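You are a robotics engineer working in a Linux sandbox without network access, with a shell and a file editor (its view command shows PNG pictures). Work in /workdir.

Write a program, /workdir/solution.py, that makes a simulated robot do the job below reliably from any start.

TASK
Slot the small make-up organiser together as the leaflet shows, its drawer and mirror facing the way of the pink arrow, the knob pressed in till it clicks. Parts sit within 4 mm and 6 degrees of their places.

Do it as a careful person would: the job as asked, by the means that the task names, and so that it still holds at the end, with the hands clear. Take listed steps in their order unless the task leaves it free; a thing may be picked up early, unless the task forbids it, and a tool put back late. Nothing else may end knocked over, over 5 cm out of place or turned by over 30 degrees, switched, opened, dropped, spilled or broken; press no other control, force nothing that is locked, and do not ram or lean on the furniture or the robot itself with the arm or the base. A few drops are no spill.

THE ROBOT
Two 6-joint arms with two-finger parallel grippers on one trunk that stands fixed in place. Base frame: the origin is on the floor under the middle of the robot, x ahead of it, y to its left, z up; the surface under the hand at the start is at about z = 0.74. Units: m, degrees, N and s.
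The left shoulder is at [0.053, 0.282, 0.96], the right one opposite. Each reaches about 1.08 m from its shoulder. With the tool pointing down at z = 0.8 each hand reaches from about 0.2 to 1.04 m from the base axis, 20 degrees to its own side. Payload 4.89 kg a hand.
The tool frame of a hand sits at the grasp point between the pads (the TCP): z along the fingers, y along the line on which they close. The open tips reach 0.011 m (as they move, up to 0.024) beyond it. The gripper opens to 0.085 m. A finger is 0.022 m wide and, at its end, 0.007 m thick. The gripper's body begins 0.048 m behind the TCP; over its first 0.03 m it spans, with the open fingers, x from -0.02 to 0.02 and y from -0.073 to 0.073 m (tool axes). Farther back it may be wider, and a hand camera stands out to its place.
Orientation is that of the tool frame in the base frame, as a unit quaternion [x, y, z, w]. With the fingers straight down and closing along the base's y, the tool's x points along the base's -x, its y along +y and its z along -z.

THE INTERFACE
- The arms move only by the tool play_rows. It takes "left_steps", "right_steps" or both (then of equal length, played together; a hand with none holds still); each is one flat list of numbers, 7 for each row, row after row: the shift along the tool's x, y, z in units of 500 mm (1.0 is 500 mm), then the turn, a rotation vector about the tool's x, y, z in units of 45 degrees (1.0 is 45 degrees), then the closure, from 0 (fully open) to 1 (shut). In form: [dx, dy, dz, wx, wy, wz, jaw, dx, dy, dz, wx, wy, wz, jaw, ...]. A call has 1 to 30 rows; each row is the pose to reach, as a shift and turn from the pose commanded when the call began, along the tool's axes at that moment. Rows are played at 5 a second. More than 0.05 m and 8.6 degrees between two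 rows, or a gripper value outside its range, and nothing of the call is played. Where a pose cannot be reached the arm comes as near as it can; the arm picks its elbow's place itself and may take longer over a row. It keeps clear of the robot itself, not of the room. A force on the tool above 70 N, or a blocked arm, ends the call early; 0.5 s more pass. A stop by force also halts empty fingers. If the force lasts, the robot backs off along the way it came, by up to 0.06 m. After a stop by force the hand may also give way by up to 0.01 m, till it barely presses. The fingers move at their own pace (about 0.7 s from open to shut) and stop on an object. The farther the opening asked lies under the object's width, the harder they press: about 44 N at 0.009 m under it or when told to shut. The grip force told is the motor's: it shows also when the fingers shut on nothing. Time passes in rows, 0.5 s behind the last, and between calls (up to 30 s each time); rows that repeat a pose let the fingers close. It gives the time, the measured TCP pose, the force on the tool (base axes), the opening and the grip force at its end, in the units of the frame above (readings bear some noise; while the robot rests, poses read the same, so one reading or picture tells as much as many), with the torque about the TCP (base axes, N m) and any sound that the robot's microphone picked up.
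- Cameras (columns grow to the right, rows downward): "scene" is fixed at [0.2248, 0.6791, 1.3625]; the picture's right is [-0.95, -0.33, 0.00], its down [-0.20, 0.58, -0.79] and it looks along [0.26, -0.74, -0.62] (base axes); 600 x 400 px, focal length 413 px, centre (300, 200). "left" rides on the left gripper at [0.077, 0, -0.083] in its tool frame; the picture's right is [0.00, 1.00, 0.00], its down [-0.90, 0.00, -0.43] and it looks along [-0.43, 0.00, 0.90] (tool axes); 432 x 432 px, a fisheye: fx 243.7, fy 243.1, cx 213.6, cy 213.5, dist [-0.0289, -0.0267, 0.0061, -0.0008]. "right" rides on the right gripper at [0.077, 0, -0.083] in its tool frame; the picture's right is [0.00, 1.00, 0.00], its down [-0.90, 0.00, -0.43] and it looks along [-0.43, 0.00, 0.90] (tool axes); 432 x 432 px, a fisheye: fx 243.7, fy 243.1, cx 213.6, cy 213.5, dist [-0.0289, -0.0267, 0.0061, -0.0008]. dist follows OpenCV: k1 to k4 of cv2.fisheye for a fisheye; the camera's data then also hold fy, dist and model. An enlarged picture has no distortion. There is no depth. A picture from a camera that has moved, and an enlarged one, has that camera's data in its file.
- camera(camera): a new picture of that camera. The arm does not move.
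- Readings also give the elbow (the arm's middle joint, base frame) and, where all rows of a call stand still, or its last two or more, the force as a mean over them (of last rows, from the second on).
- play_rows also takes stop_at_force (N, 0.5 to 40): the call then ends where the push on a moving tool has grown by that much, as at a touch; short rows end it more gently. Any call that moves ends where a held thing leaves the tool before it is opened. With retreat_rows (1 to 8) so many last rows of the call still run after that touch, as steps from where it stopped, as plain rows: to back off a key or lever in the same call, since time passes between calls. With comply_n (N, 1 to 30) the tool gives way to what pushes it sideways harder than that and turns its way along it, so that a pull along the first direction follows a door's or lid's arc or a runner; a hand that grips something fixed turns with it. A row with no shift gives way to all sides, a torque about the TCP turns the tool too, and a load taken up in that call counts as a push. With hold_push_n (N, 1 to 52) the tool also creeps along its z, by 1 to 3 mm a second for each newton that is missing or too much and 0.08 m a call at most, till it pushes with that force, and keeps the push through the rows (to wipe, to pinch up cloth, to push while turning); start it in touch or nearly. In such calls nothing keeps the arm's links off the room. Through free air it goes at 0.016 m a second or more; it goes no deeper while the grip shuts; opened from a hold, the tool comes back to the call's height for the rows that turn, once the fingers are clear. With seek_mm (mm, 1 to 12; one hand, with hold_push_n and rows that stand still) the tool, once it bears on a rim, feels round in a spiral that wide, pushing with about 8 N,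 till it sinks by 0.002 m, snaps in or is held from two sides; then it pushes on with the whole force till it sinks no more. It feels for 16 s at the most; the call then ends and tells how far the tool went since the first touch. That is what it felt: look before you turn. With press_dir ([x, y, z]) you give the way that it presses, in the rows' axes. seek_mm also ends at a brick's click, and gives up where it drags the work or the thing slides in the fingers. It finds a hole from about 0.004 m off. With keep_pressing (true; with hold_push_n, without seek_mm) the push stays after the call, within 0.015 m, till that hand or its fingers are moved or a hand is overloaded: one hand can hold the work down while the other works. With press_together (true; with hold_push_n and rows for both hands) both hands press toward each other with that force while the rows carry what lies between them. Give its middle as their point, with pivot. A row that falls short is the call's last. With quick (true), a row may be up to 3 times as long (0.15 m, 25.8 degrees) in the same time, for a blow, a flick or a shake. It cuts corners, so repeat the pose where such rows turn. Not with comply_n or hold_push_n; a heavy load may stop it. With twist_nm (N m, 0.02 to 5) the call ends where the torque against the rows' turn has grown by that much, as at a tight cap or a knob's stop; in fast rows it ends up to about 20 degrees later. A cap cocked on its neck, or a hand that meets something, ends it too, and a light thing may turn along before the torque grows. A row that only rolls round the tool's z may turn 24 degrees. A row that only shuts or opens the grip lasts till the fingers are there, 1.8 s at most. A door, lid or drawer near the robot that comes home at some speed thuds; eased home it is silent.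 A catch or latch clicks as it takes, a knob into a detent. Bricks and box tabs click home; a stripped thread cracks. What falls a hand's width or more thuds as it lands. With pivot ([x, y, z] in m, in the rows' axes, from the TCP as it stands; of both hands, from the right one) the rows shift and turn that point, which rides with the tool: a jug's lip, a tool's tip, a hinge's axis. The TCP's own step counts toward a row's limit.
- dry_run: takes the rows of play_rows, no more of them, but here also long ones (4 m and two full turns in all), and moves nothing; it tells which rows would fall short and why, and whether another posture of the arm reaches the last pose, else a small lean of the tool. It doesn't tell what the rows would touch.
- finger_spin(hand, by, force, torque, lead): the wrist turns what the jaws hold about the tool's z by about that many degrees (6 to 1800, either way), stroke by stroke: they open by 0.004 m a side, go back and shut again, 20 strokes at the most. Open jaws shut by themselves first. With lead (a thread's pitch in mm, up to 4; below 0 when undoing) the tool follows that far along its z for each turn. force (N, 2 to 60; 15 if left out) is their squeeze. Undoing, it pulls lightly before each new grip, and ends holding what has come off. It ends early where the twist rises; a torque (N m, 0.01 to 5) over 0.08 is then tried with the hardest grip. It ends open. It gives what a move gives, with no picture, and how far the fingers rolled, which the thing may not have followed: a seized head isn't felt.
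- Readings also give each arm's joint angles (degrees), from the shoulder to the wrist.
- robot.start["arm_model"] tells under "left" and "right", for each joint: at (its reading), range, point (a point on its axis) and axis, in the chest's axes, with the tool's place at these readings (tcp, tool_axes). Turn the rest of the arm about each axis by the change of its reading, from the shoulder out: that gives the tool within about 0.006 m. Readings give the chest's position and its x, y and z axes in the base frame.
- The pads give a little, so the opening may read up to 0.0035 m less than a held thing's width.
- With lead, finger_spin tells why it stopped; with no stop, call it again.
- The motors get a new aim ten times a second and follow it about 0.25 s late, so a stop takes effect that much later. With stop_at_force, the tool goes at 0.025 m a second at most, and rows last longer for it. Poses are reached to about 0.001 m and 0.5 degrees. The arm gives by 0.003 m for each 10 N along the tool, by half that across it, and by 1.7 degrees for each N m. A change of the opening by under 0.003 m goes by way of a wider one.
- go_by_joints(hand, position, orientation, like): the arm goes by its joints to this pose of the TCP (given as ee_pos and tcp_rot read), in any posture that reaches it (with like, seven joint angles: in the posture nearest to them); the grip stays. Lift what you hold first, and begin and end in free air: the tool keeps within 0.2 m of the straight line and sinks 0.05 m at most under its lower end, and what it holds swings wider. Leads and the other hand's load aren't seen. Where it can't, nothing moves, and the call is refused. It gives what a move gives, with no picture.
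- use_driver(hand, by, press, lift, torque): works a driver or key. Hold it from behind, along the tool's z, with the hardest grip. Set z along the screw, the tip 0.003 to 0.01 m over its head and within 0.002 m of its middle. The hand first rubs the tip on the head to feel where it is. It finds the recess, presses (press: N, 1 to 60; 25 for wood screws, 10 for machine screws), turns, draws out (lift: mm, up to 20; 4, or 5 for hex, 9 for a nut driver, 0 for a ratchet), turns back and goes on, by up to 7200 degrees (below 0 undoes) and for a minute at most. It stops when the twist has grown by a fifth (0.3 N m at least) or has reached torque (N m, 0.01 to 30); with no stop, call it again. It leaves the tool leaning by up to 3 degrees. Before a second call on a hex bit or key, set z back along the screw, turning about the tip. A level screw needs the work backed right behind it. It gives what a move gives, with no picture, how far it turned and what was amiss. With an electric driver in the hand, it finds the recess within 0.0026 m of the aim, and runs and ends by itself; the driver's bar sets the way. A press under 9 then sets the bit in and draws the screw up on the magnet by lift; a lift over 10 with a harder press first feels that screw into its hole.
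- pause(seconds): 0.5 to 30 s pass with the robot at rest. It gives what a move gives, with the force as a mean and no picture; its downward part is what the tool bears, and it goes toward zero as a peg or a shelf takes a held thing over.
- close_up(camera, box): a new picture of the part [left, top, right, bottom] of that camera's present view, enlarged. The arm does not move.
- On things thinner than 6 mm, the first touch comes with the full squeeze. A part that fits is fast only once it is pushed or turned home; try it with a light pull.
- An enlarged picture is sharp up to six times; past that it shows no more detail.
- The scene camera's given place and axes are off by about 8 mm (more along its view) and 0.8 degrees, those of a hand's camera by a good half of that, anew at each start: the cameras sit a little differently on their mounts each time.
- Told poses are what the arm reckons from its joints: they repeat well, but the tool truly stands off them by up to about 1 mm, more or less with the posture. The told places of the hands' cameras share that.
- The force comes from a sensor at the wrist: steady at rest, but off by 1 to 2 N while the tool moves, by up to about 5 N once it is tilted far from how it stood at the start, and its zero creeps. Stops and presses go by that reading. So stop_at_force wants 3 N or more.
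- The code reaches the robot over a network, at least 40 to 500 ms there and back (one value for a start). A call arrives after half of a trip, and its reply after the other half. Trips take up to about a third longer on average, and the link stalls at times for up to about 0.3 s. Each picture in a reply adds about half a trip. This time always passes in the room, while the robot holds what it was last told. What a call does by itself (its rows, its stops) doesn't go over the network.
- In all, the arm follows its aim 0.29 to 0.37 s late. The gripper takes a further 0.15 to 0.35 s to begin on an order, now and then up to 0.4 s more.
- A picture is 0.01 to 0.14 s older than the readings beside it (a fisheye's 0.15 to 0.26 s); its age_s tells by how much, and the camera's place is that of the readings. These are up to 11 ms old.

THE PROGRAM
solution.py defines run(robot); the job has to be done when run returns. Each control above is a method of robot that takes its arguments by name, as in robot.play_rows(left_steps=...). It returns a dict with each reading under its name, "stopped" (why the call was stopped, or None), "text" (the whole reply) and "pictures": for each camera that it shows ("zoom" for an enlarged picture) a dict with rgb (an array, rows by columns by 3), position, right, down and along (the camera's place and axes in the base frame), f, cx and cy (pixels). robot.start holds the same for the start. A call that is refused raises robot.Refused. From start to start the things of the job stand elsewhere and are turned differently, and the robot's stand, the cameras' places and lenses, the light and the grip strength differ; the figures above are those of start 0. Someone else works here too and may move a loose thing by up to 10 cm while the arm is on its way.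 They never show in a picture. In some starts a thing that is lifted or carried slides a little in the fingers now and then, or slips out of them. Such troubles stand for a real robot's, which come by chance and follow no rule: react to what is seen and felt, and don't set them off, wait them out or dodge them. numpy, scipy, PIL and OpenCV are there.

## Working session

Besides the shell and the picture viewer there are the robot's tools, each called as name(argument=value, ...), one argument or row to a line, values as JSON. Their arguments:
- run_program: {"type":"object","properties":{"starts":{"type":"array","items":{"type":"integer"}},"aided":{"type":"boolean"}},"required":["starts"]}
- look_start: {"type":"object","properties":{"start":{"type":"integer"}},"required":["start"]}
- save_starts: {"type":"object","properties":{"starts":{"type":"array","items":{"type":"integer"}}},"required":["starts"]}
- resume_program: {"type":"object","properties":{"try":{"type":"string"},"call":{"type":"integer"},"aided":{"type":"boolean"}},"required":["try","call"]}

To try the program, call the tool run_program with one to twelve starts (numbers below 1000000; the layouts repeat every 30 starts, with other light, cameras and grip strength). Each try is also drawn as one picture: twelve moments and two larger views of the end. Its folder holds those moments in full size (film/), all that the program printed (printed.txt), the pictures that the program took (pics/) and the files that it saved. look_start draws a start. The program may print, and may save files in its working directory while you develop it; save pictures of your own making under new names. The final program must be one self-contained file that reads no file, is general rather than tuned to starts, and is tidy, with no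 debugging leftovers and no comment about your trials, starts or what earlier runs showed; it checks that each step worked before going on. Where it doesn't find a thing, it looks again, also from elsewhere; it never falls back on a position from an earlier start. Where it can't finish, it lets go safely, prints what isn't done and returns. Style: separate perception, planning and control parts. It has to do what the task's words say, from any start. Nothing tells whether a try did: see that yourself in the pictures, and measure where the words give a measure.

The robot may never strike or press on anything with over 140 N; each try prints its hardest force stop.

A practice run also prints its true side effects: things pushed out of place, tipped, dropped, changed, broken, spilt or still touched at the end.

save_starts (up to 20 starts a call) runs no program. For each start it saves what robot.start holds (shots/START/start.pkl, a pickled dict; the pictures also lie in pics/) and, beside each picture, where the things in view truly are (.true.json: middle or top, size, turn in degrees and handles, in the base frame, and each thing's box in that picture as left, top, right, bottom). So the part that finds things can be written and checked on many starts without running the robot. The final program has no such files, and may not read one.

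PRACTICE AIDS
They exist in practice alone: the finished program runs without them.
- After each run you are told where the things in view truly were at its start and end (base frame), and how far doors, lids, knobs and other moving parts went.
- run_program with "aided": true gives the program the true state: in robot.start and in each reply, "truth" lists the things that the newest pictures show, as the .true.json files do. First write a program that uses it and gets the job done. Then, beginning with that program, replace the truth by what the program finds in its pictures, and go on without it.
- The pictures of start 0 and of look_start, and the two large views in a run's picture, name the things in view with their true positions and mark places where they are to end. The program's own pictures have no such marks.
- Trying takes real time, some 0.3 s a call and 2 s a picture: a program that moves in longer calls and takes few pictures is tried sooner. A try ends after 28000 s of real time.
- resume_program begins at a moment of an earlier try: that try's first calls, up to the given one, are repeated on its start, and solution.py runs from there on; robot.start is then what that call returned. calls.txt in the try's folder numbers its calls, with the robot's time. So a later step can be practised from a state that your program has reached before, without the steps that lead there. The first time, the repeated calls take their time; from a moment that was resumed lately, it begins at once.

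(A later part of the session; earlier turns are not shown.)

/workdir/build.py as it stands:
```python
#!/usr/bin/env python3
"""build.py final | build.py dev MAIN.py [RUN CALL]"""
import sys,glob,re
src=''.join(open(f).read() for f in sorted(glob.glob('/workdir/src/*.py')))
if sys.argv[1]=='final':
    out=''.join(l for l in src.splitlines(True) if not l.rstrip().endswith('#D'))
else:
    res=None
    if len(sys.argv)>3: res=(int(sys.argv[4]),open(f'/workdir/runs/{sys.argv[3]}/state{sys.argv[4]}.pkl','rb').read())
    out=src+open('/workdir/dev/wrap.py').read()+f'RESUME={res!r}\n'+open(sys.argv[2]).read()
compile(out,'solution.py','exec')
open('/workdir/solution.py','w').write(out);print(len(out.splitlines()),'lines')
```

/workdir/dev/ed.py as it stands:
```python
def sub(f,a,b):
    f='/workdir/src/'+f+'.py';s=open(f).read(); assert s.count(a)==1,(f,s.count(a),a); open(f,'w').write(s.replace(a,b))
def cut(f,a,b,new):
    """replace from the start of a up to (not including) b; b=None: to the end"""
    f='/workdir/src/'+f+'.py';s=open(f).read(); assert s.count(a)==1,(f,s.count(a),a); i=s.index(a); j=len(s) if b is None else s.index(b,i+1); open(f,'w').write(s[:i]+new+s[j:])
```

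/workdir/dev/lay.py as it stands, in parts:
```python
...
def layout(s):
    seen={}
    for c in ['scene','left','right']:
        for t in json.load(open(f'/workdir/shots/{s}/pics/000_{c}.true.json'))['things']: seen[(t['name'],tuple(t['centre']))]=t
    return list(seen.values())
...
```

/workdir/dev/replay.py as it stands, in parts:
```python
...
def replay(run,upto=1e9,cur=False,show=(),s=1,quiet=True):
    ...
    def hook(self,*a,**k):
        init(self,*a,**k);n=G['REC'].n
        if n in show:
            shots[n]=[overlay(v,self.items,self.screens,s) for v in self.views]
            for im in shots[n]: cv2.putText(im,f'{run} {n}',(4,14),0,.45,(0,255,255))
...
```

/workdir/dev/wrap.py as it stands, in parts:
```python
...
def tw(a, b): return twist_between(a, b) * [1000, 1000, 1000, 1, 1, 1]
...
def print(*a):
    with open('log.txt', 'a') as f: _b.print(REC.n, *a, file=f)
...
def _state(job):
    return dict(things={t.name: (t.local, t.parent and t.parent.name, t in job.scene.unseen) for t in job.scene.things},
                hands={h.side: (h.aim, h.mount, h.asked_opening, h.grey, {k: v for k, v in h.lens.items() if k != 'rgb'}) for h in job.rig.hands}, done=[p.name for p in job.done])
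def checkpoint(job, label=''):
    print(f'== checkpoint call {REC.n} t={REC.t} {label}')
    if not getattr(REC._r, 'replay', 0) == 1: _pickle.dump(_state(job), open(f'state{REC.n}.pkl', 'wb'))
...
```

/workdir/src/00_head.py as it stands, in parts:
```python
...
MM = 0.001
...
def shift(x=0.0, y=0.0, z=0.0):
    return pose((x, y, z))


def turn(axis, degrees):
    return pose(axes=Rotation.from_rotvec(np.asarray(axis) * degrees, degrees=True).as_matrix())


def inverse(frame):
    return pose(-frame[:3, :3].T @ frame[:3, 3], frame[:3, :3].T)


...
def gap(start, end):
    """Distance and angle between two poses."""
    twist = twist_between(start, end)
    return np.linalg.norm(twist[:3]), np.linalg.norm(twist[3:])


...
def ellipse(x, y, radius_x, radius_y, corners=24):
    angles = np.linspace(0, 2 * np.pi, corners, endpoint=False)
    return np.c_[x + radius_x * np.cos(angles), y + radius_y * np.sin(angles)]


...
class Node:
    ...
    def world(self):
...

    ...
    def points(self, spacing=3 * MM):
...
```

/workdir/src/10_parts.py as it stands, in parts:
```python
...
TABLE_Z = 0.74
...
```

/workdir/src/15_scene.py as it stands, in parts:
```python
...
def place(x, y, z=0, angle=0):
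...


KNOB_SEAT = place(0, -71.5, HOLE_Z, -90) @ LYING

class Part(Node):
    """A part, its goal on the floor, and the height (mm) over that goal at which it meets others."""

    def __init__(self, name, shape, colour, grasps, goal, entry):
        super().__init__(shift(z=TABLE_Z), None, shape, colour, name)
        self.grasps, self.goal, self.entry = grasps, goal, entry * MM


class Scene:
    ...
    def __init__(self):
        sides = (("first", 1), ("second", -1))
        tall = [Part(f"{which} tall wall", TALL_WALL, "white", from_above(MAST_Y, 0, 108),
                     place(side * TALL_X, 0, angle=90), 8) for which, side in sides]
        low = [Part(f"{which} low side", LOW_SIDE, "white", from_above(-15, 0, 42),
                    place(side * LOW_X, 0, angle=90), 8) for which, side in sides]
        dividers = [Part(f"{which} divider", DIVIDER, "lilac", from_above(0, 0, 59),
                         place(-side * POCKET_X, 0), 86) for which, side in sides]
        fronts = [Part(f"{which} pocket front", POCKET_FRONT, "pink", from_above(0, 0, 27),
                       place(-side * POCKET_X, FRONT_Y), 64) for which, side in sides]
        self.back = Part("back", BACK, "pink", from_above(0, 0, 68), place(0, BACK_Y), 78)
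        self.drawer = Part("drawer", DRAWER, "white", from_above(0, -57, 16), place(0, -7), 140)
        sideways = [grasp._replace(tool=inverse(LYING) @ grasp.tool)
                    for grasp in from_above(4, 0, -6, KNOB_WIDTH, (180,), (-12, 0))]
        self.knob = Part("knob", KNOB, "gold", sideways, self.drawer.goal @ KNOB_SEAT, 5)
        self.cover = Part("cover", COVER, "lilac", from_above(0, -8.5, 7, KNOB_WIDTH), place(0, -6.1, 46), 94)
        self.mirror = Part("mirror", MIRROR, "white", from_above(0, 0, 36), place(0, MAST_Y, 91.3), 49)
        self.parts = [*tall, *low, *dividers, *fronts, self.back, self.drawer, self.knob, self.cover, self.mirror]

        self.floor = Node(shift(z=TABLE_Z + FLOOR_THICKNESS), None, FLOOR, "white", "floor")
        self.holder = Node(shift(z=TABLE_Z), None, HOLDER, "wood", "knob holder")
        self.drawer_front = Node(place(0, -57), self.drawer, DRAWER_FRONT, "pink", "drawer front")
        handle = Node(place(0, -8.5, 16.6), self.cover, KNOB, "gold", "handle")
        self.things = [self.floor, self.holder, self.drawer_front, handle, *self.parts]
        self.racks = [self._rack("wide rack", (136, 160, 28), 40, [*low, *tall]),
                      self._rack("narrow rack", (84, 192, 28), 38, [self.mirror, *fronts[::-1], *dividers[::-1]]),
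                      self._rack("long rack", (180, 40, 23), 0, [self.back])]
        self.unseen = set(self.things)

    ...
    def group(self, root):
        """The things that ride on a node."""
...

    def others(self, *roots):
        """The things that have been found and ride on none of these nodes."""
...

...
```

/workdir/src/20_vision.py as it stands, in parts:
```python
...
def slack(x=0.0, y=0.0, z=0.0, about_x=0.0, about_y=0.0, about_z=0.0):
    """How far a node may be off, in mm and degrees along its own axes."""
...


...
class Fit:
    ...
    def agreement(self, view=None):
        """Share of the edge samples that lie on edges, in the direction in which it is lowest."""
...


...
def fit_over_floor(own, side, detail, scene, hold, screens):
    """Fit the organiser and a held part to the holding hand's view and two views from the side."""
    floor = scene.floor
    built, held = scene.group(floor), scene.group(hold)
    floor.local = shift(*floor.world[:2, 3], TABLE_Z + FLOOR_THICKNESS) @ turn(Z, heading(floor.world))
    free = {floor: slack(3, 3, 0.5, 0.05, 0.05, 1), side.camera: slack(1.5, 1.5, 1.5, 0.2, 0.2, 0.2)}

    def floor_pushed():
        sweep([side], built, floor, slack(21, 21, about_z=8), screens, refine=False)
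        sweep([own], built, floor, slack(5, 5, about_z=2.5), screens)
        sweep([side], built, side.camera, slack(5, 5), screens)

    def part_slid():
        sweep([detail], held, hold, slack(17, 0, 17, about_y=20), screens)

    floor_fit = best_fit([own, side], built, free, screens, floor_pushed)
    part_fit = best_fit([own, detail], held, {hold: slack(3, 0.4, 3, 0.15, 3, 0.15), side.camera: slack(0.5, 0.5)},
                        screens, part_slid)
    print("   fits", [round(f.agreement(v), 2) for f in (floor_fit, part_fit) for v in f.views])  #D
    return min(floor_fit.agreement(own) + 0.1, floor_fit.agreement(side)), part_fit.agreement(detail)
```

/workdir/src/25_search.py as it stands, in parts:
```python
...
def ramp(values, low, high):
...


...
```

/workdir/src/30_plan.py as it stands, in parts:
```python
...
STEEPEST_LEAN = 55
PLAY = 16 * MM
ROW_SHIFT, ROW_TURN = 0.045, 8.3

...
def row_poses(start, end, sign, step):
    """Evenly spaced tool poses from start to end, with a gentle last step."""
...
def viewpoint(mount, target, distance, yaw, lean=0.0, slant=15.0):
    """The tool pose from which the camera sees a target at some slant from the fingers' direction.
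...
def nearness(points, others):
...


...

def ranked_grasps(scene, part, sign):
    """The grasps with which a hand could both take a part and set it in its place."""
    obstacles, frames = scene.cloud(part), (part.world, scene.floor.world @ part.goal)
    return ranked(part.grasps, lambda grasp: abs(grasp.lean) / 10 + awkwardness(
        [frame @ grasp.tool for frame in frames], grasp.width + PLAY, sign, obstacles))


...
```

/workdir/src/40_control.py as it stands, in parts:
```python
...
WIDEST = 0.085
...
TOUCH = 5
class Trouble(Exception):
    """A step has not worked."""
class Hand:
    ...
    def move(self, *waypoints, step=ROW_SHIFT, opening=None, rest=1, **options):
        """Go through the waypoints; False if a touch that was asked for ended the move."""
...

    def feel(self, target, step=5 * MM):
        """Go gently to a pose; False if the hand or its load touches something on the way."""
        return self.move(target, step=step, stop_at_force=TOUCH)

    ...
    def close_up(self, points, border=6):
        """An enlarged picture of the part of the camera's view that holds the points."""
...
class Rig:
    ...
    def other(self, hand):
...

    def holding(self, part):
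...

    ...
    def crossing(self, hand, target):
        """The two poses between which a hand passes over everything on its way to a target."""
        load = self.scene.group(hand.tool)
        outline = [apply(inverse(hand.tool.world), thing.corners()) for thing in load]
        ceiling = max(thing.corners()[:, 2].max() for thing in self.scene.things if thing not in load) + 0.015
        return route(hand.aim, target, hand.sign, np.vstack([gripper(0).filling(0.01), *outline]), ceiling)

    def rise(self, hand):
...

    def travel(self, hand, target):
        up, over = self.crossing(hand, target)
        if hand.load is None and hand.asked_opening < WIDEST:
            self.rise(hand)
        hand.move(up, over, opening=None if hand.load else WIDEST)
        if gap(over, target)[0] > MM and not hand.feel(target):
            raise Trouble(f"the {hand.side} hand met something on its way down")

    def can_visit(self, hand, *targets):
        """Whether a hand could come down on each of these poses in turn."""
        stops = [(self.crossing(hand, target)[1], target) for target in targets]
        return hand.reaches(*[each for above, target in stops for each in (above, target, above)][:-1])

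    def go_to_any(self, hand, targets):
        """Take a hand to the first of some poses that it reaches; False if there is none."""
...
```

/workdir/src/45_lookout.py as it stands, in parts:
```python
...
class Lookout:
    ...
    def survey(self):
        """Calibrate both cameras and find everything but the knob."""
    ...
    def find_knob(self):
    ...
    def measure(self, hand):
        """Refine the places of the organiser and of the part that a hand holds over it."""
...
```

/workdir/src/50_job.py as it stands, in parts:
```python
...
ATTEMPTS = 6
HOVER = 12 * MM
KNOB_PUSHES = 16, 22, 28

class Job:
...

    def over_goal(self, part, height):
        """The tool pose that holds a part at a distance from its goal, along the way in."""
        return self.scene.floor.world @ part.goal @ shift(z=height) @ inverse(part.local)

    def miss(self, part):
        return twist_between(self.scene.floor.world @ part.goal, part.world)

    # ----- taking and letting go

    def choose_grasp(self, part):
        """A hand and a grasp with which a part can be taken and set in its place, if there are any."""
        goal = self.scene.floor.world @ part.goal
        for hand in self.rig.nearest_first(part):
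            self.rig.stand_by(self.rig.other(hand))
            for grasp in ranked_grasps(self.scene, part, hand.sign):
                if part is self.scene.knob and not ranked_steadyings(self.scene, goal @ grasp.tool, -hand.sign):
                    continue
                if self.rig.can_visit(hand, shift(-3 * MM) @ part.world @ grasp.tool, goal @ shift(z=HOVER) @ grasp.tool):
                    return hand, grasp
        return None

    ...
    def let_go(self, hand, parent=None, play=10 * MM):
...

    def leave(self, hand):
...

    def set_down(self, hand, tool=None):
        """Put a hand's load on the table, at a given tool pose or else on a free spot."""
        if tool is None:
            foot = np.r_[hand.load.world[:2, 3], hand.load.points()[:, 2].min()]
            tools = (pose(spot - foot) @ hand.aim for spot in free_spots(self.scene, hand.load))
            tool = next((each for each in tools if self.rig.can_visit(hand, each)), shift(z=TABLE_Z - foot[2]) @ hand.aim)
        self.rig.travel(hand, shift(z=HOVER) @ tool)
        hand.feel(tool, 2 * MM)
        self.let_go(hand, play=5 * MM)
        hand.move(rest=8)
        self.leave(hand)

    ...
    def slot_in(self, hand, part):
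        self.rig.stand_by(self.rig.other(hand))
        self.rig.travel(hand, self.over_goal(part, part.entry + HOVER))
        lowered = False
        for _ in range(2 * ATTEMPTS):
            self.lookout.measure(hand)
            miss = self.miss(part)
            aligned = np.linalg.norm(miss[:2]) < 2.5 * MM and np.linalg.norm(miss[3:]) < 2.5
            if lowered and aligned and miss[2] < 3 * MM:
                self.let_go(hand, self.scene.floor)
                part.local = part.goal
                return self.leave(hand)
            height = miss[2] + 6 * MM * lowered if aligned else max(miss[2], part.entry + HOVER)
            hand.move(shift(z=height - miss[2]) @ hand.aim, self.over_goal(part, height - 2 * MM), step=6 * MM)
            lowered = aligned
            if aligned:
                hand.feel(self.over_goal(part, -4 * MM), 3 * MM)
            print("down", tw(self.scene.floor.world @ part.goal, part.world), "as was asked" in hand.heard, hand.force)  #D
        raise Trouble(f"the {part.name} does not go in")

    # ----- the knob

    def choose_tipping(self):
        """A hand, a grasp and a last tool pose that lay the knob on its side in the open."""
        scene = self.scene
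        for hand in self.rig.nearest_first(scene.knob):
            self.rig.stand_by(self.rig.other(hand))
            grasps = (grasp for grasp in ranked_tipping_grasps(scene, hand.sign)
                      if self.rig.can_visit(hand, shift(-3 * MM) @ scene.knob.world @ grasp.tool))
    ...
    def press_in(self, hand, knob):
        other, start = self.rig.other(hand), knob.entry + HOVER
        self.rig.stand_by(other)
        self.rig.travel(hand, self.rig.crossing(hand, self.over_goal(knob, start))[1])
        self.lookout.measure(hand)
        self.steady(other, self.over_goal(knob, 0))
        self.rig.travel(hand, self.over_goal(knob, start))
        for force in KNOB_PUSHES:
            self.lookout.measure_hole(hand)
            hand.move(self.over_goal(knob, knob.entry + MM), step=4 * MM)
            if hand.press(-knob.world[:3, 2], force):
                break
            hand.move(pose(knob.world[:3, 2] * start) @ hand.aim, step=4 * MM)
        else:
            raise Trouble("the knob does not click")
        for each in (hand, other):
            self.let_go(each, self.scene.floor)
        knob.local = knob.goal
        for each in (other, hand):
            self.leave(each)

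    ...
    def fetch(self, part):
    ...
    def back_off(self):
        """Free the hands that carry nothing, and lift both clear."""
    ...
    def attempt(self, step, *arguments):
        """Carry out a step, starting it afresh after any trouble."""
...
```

```bash
cd /workdir; cat > dev/ev.sh <<'EOF'
#!/bin/bash
# ev.sh RUNPREFIX : notable events
for d in /workdir/runs/$1*; do echo "# $(basename $d)"; grep -E '^[0-9]+ (  !|Trying|== end|== checkpoint.*slipped|Traceback|  REFUSED|Not done|Gave)|^[<A-Za-z].*(Error|Trouble)' $d/log.txt | cut -c1-${2:-170}; done
EOF
chmod +x dev/ev.sh; dev/ev.sh 015; awk '$1>=100 && $1<=128' runs/015_start1/log.txt | cut -c1-200;  awk '$1>=165' runs/015_start13/log.txt | grep -E '^[0-9]+ ' | head -20| cut -c1-200
```

```text
# 015_start1
62 Trying again: the knob is not where it was.
132   ! t=270.3 stopped in row 1 (left hand): the held thing left the tool; the commanded pose is now the measured one
132 Trying again: the left arm did not get where it was sent.
134 == checkpoint call 134 t=273.8 slipped second tall wall
155 == end call 155 t=305.6 real 295 cpu 31
# 015_start13
157 Trying again: the left hand met something on its way down.
183   ! t=329.9 stopped in row 1 (right hand): the held thing left the tool; the commanded pose is now the measured one
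183 Trying again: the right arm did not get where it was sent.
185 == checkpoint call 185 t=332.9 slipped first divider
205 == end call 205 t=356.7 real 421 cpu 43
# 015_start2
345   ! t=632.7 heard: snap
345   ! t=632.7 stopped in row 5 (left hand): it sank and bears again, or is held from two sides; the commanded pose is now the measured one
408 == end call 408 t=740.1 real 1011 cpu 104
# 015_start4
337   ! t=730.6 heard: snap
337   ! t=730.6 stopped in row 5 (right hand): it sank and bears again, or is held from two sides; the commanded pose is now the measured one
359 Trying again: the floor is not where it was.
391 Trying again: the floor is not where it was.
446 == end call 446 t=967.6 real 1391 cpu 133
100 knob [True, True] [(0.98, [-0.1, -1.0, 0.0]), (0.49, [0.2, -0.7, -0.7])] 0.69 0.2 [350.5 177.4 747.5 yaw -122.1 tilt 89.3]
101 == checkpoint call 101 t=201.0 next: first tall wall
104 track wide rack 0.8 [-0.54 -0.24 -0.07]
104 in rack 0.65 0.79 [ 0.05 -0.11  0.   -0.17  0.   -0.02]
107 between 0.83 0.74
108 grip left 0 0.0052 [0.2 0.1 0.9] [-0.38  0.09 -0.49  0.11 -0.36  0.2 ]
115    fits [0.73, 0.76, 0.7, 0.89]
115 measure floor [-0.14 -0.1  -0.06  0.03] part [-1.04  0.53  0.32  0.04  0.32  0.08] miss [-0.32  1.01 20.53  0.39  0.23 -0.08]
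117 down [ 0.99  0.18  0.71  0.06 -0.12 -0.08] True [0.5 0.4 1. ]
120    fits [0.73, 0.76, 0.73, 0.79]
120 measure floor [-0.07  0.42 -0.02  0.09] part [-0.28 -0.03  0.24  0.    0.02  0.05] miss [ 0.23  0.08  0.97  0.06 -0.11 -0.13]
123 == checkpoint call 123 t=250.1 next: second tall wall
126 track wide rack 0.84 [ 0.53  0.14 -0.01]
126 in rack 0.7 0.8 [-0.08  0.13  0.   -0.07  0.   -0.05]
166 down [ 0.61 -0.92  0.51 -0.32 -0.03  0.01] True [-0.6 -0.3 -0.2]
169    fits [0.73, 0.72, 0.69, 0.86]
169 measure floor [ 0.1   0.29  0.4  -0.03] part [-0.12  0.26  0.02  0.14  0.05  0.14] miss [ 0.14 -0.57  0.13 -0.17  0.03  0.18]
172 == checkpoint call 172 t=308.0 next: first divider
177 track narrow rack 0.84 [-1.73 -0.67  0.11]
177 in rack 0.88 0.85 [ 0.05  0.1   0.   -0.11  0.    0.01]
180 between 0.85 0.78
181 grip right 0 0.0049 [-0.4  0.8  0.1] [-0.4   0.03 -0.39 -0.13  0.09  0.25]
183   ! t=329.9 stopped in row 1 (right hand): the held thing left the tool; the commanded pose is now the measured one
183 Trying again: the right arm did not get where it was sent.
185 == checkpoint call 185 t=332.9 slipped first divider
203 == checkpoint call 203 t=356.7 end
205 == end call 205 t=356.7 real 421 cpu 43
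```

```bash
cd /workdir && awk '$1>=50 && $1<=90' runs/015_start1/log.txt | cut -c1-200; echo;  awk '$1>=148 && $1<=166' runs/015_start13/log.txt | cut -c1-200; echo; awk '$1>=344 && $1<=425' runs/015_start4/log.txt | cut -c1-200
```

```text
51 knob [True, True] [(0.8, [-0.0, 0.0, 1.0]), (0.45, [0.1, -0.1, -1.0])] 0.67 0.6 [288.5 207.1 756.6 yaw 0.0 tilt 0.9]
52    dry ['[274.3 211.7 771.6 yaw -22.5 tilt 30.0]'] left hand would fall short: row 2, 3 (row 2: the arm would meet the robot's body; short by 0.007 m and 5.0 degrees; another posture of the arm rea
53    dry ['[273.4 207.1 771.6 yaw 0.0 tilt 30.0]'] left hand would fall short: row 2 (row 2: the arm would meet the robot's body; short by 0.14 m and 0.0 degrees; no clear posture reaches the last po
54    dry ['[276.9 215.6 771.6 yaw -45.0 tilt 30.0]'] left hand would fall short: row 2, 3 (row 2: the arm would meet the robot's body; short by 0.005 m and 5.0 degrees; no clear posture reaches the l
56 lay left [277.3 202.4 771.6 yaw 22.5 tilt 30.0] -> [349.6 188.8 763.7 yaw 80.0 tilt 55.0] [347.2 175.2 750.3 yaw 3.9 tilt 84.4]
59 knob track 0.79 [-0.37  0.7   0.01 -0.   -0.    0.  ]
62 between 0.28 0.1
62 Trying again: the knob is not where it was.
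66 specks [(0.73, array([0.32, 0.17])), (0.0, array([0.32, 0.11])), (0.0, array([0.33, 0.22]))]
74 knob [True, True] [(0.9, [0.0, -0.0, -1.0]), (0.62, [-0.0, 0.0, 1.0])] 0.72 -0.0 [325.9 160.2 746.1 yaw 180.0 tilt 179.6]
75    dry ['[316.3 166.8 767.4 yaw -45.0 tilt 20.0]'] left hand would fall short: row 2 (row 2: the arm would meet the robot's body; short by 0.028 m and 0.0 degrees; no clear posture reaches the last
77 lay left [317.3 156.6 767.4 yaw 22.5 tilt 20.0] -> [350.4 193.0 763.8 yaw 80.0 tilt 55.0] [347.2 175.2 749.3 yaw -158.3 tilt 104.7]
80 knob track 0.74 [ 0.55  0.97 -0.   -0.   -0.    0.  ]
83 between 1.0 0.81
84 grip left -20 0.0148 [-0.5  0.3  1. ] [-0.19  0.09  0.69  0.13  0.05  0.22]

150 track wide rack 0.85 [ 0.07  0.11 -0.  ]
150 in rack 0.74 0.83 [0.08 0.13 0.   0.19 0.   0.04]
153 between 0.83 0.75
154 grip left -12 0.0052 [ 1.  -1.   0.3] [-0.09  0.26  0.2  -0.27 -0.3   0.09]
157 Trying again: the left hand met something on its way down.
164    fits [0.68, 0.72, 0.81, 0.77]
164 measure floor [ 0.34 -1.3  -0.03  0.79] part [ -3.08  -0.26 -17.4   -0.07   0.16   0.22] miss [ 0.14 -1.06  2.38 -0.38  0.09 -0.46]
166 down [ 0.61 -0.92  0.51 -0.32 -0.03  0.01] True [-0.6 -0.3 -0.2]

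349 track cover 0.74 [-0.   0.7  0.1]
352 between 0.54 0.62
353 grip left 0 0.0148 [-0.1 -0.7 -0.6] [ 0.12  0.23 -0.33  0.    0.    0.  ]
359    fits [0.78, 0.47, 0.89, 0.8]
359 measure floor [-1.57  1.97 -0.87  0.48] part [-0.45  0.01  0.19 -0.22  0.19 -0.12] miss [  1.94  -1.76 106.86   0.11  -0.04  -0.46]
359 Trying again: the floor is not where it was.
368 search right floor 0.65 0.72 [357.4 48.0 750.5 yaw -1.1 tilt 0.0] [1.41, 0.94, 0.9, 0.76]
376    fits [0.81, 0.6, 0.88, 0.78]
376 measure floor [-2.15 -0.05 -0.68  0.28] part [ 0.04 -0.07  0.23  0.06 -0.23 -0.05] miss [  1.89   0.37 107.11   0.17  -0.05  -0.47]
379 down [-0.5   0.52  6.01  0.18 -0.17  0.1 ] True [-0.3 -0.4  0.5]
382    fits [0.73, 0.6, 0.78, 0.73]
382 measure floor [ 0.19 -0.06  0.73 -0.06] part [ 1.63 -0.17  0.45 -0.13 -6.14 -0.05] miss [ 0.94  0.41  5.73  0.07 -6.31  0.1 ]
383 down [  1.06  -0.68 104.06   0.01  -0.12   0.12] False [ 0.  -0.3 -0.9]
386    fits [0.75, 0.62, 0.73, 0.83]
386 measure floor [ 0.48 -0.22 -0.54 -0.12] part [-0.1  -0.06 -0.36 -0.21 -0.19 -0.07] miss [  0.53  -0.5  104.25  -0.22  -0.3    0.18]
388 down [ 0.54 -0.23 91.08 -0.11  0.05  0.17] True [ 0.2  0.1 -0.5]
391    fits [0.75, 0.54, 0.88, 0.79]
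391 measure floor [-0.02  0.08  0.17  0.03] part [ 1.49  0.35  0.33  0.42 -4.47 -0.16] miss [ 2.03  0.03 91.23  0.33 -4.42 -0.01]
391 Trying again: the floor is not where it was.
400 search right floor 0.65 0.74 [357.6 48.2 750.0 yaw -1.3 tilt 0.0] [1.44, 0.96, 0.94, 0.77]
408    fits [0.77, 0.61, 0.92, 0.82]
408 measure floor [-1.92 -0.34 -0.02  0.23] part [-0.26 -0.12 -0.14  0.01  0.42 -0.1 ] miss [  1.65   0.4  105.53   0.25   0.72  -0.39]
411 down [0.48 0.35 0.57 0.07 0.14 0.09] True [ 0.2 -0.4  0.5]
414    fits [0.74, 0.62, 0.85, 0.8]
414 measure floor [ 0.29 -0.16  0.56 -0.02] part [ 0.31 -0.07 -0.08 -0.07 -0.25 -0.06] miss [ 0.53  0.41 -0.07  0.02 -0.09  0.06]
417 == checkpoint call 417 t=907.4 next: mirror
424 track narrow rack 0.76 [ 0.35 -0.03  0.02]
424 in rack 0.69 0.87 [ 0.08  0.04  0.    0.29 -0.    0.09]
```

```bash
cd /workdir && sed -i 's/            shots\[n\]=\[overlay(v,self.items,self.screens,s) for v in self.views\]/            its=self.items if "only" in sys.argv else [i for i in dict.fromkeys(self.screens) if "hand" not in i.name and "rack" not in i.name]\n            shots[n]=[overlay(v,its,self.screens,s) for v in self.views] if n not in shots or "first" not in sys.argv else shots[n]/' dev/replay.py && python3 dev/replay.py 015_start4:359,386 first 2>&1 | tail -3 | cut -c1-200
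```

```text
359 Trying again: the floor is not where it was.
386    fits [0.75, 0.62, 0.73, 0.83]
386 measure floor [ 0.48 -0.22 -0.54 -0.12] part [-0.1  -0.06 -0.36 -0.21 -0.19 -0.07] miss [  0.53  -0.5  104.25  -0.22  -0.3    0.18]
```

View /workdir/pics/m.png

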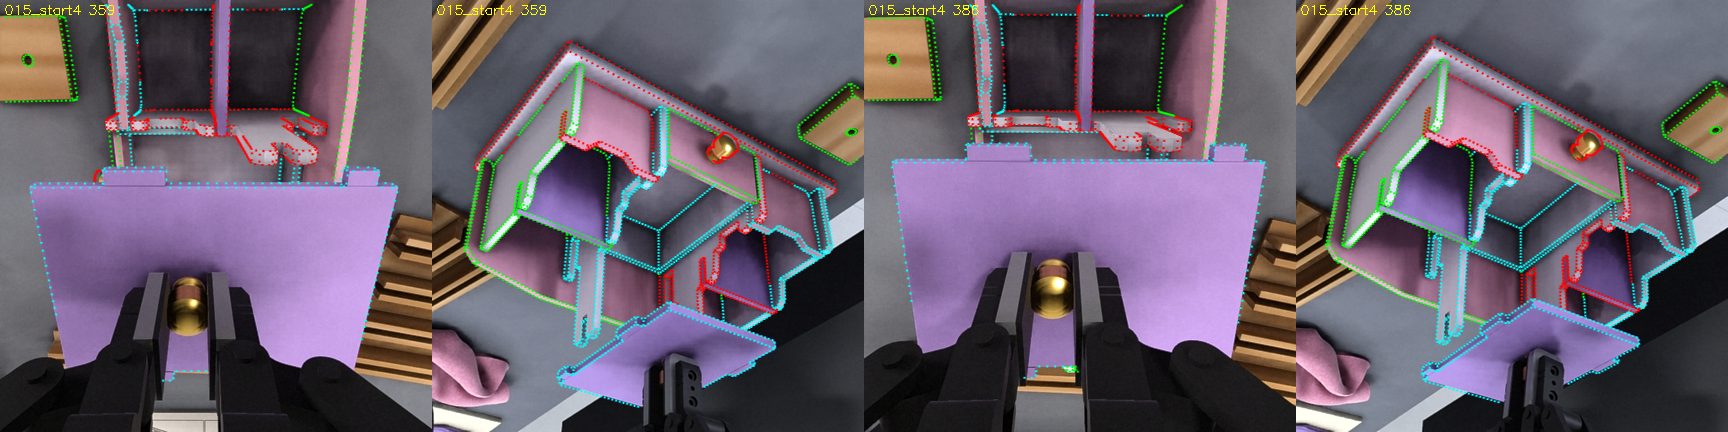

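```bash
cd /workdir && python3 - <<'EOF'
exec(open('dev/ed.py').read())
sub('20_vision','slack(17, 0, 17, about_y=20)','slack(15, 0, 25, about_y=20)')
sub('20_vision','return min(floor_fit.agreement(own) + 0.1, floor_fit.agreement(side)), part_fit','return (floor_fit.agreement(own) + floor_fit.agreement(side)) / 2, part_fit')
sub('40_control','if thing not in load) + 0.015','if thing not in load) + HOVER')
sub('30_plan','PLAY = 16 * MM\n','PLAY, HOVER = 16 * MM, 25 * MM\n')
sub('50_job','HOVER = 12 * MM\n','NUDGES = np.array([(0, 0), (0, 0), (1, 0), (-1, 0), (0, 1), (0, -1)]) * 0.7 * MM\n')
sub('15_scene','''    """A part, its goal on the floor, and the height (mm) over that goal at which it meets others."""

    def __init__(self, name, shape, colour, grasps, goal, entry):''','''    """A part, its goal on the floor, and the height (mm) over it and the slant with which it meets others."""

    def __init__(self, name, shape, colour, grasps, goal, entry, slant=0):''')
sub('15_scene','self.grasps, self.goal, self.entry = grasps, goal, entry * MM','self.grasps, self.goal, self.entry, self.slant = grasps, goal, entry * MM, slant')
sub('15_scene','place(0, -6.1, 46), 94)','place(0, -6.1, 46), 105, 21)')
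sub('30_plan','''def ranked_grasps(''','''def way_in(scene, part, height, sign):
    """A part's pose at a height over its goal; it loses its slant on the way down."""
    goal = scene.floor.world @ part.goal
    slant = np.copysign(part.slant, goal[:2, 0] @ (1, sign)) * ramp(height, 0.045, 0.075)
    return goal @ shift(z=height) @ turn(Y, slant)


def ranked_grasps(''')
sub('40_control','''    def feel(self, target, step=5 * MM):
        """Go gently to a pose; False if the hand or its load touches something on the way."""
        return self.move(target, step=step, stop_at_force=TOUCH)''','''    def feel(self, *waypoints, step=5 * MM):
        """Go gently; False if the hand or its load touches something on the way."""
        return self.move(*waypoints, step=step, stop_at_force=TOUCH)''')
cut('40_control','    def travel(','    def can_visit','''    def cross_over(self, hand, target):
        up, over = self.crossing(hand, target)
        if hand.load is None and hand.asked_opening < WIDEST:
            self.rise(hand)
        hand.move(up, over, opening=None if hand.load else WIDEST)

    def travel(self, hand, target):
        self.cross_over(hand, target)
        if gap(hand.aim, target)[0] > 2 * MM and not hand.feel(target):
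            raise Trouble(f"the {hand.side} hand met something on its way down")

''')
cut('50_job','        return self.scene.floor.world @ part.goal @ shift(z=height)','    # ----- taking','''        return way_in(self.scene, part, height, self.rig.holding(part).sign) @ inverse(part.local)

''')
sub('50_job','''if self.rig.can_visit(hand, shift(-3 * MM) @ part.world @ grasp.tool, goal @ shift(z=HOVER) @ grasp.tool):''','''stops = shift(-3 * MM) @ part.world, way_in(self.scene, part, part.entry + HOVER / 2, hand.sign), goal
                if self.rig.can_visit(hand, *[stop @ grasp.tool for stop in stops]):''')
cut('50_job','        self.rig.travel(hand, self.over_goal(part, part.entry + HOVER))','    # ----- the knob','''        self.rig.cross_over(hand, self.over_goal(part, part.entry + HOVER))
        hand.feel(self.over_goal(part, part.entry + HOVER))
        self.lookout.measure(hand)
        for nudge in NUDGES:
            height, aligned = self.progress(part)
            start = height + 5 * MM if aligned else max(height, part.entry + HOVER / 2)
            hand.move(shift(z=start - height + 2 * MM) @ hand.aim, self.over_goal(part, start), step=6 * MM)
            if aligned:
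                heights = [each for each in (0.075, 0.045, -4 * MM) if each < start]
                hand.feel(*[shift(*nudge) @ self.over_goal(part, each) for each in heights], step=3 * MM)
            print("down", tw(self.scene.floor.world @ part.goal, part.world), "as was asked" in hand.heard, hand.force)  #D
            self.lookout.measure(hand)
            height, still_aligned = self.progress(part)
            if aligned and still_aligned and height < 3 * MM:
                self.let_go(hand, self.scene.floor)
                part.local = part.goal
                return self.leave(hand)
        raise Trouble(f"the {part.name} does not go in")

    def progress(self, part):
        """A held part's height over its goal, and whether it is in line with the way in."""
        height = part.world[2, 3] - (self.scene.floor.world @ part.goal)[2, 3]
        distance, angle = gap(self.over_goal(part, height) @ part.local, part.world)
        return max(height, 0), distance < 2.5 * MM and angle < 2.5

''')
sub('50_job','hand.feel(tool, 2 * MM)','hand.feel(tool, step=2 * MM)')
sub('50_job','self.rig.travel(hand, shift(z=HOVER) @ tool)','self.rig.travel(hand, shift(z=HOVER / 2) @ tool)')
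sub('50_job','self.rig.other(hand), knob.entry + HOVER','self.rig.other(hand), knob.entry + HOVER / 2')
sub('50_job','self.rig.travel(hand, self.rig.crossing(hand, self.over_goal(knob, start))[1])','self.rig.cross_over(hand, self.over_goal(knob, start))')
sub('50_job','        knob.local = knob.goal\n','        self.scene.drawer.local, knob.local = DRAWER_SHUT, DRAWER_SHUT @ KNOB_SEAT\n')
sub('15_scene','KNOB_SEAT = ','DRAWER_SHUT = place(0, -5)\nKNOB_SEAT = ')
EOF
cat > dev/e6.py <<'EOF'
PLAN={ # floor xy of the layout -> (built, dropped)
3:(0,[0,2,11]),5:(1,[1,9,4]),6:(2,[2,8,6]),7:(3,[3,12,11]),8:(4,[4,6,9]),10:(5,[5,8,7]),11:(7,[7,8,11]),12:(12,[12])}
def main(robot, job):
    sc,L,R=job.scene,job.lookout,job.rig
    L.survey();checkpoint(job,'survey')
    s=min(FLOORS,key=lambda k:np.linalg.norm(np.array(FLOORS[k])-sc.floor.world[:2,3]))
    built,drops=PLAN[s];rng=np.random.default_rng(s);print('layout',s)
    L.find_knob()
    if sc.knob.world[2,3]>.76 or nearness(sc.floor.points(),sc.knob.points())<.005: job.attempt(job.lay_knob_down)
    for part in sc.parts[:built]:
        if part is not sc.knob: checkpoint(job,'next: '+part.name);job.attempt(job.add,part)
    cases=[]
    for k in drops:
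        part=sc.parts[k]
        try: hand=job.fetch(part)
        except Trouble as t: print('skip',t);job.back_off();continue
        up,over=R.crossing(hand,job.over_goal(part,part.entry+HOVER))
        path=row_poses(up,over,hand.sign,.02);mid=path[int(rng.uniform(0.1,1)*len(path))]
        with contextlib.suppress(Trouble): hand.move(up,mid,rest=0)
        spot=np.r_[part.world[:2,3],TABLE_Z+.03];job.let_go(hand);sc.unseen.update(sc.group(part));last=part.world;part.local=shift(z=TABLE_Z)
        checkpoint(job,'dropped '+part.name);views=[]
        for yaw in (-135,-67,0,67,135):
            if R.go_to_any(hand,[viewpoint(hand.mount,spot,.42,yaw,0,25)]):
                v=hand.close_up(spot+np.c_[ellipse(0,0,.16,.16),np.zeros(24)]);views.append((v.lens,v.camera.world))
        cases.append(dict(name=part.name,state=_state(job),views=views,spot=spot,last=last,side=hand.side,truth=hand.reply.get('truth')))
        _pickle.dump(cases,open('cases.pkl','wb'))
EOF
python3 - <<'EOF'
exec(open('/workdir/dev/lay.py').read().split('if __name__')[0])
F={s:[t['centre'][:2] for t in layout(s) if t['name']=='white organiser floor'][0] for s in (3,5,6,7,8,10,11,12)}
print(F);open('/workdir/dev/e6.py','a').write(f'FLOORS={F!r}\n')
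EOF
python3 build.py dev dev/e6.py
```

```text
{3: [0.415, -0.005], 5: [0.432, -0.003], 6: [0.41, -0.019], 7: [0.414, -0.121], 8: [0.456, 0.101], 10: [0.427, -0.015], 11: [0.399, -0.066], 12: [0.465, 0.045]}
1838 lines
```

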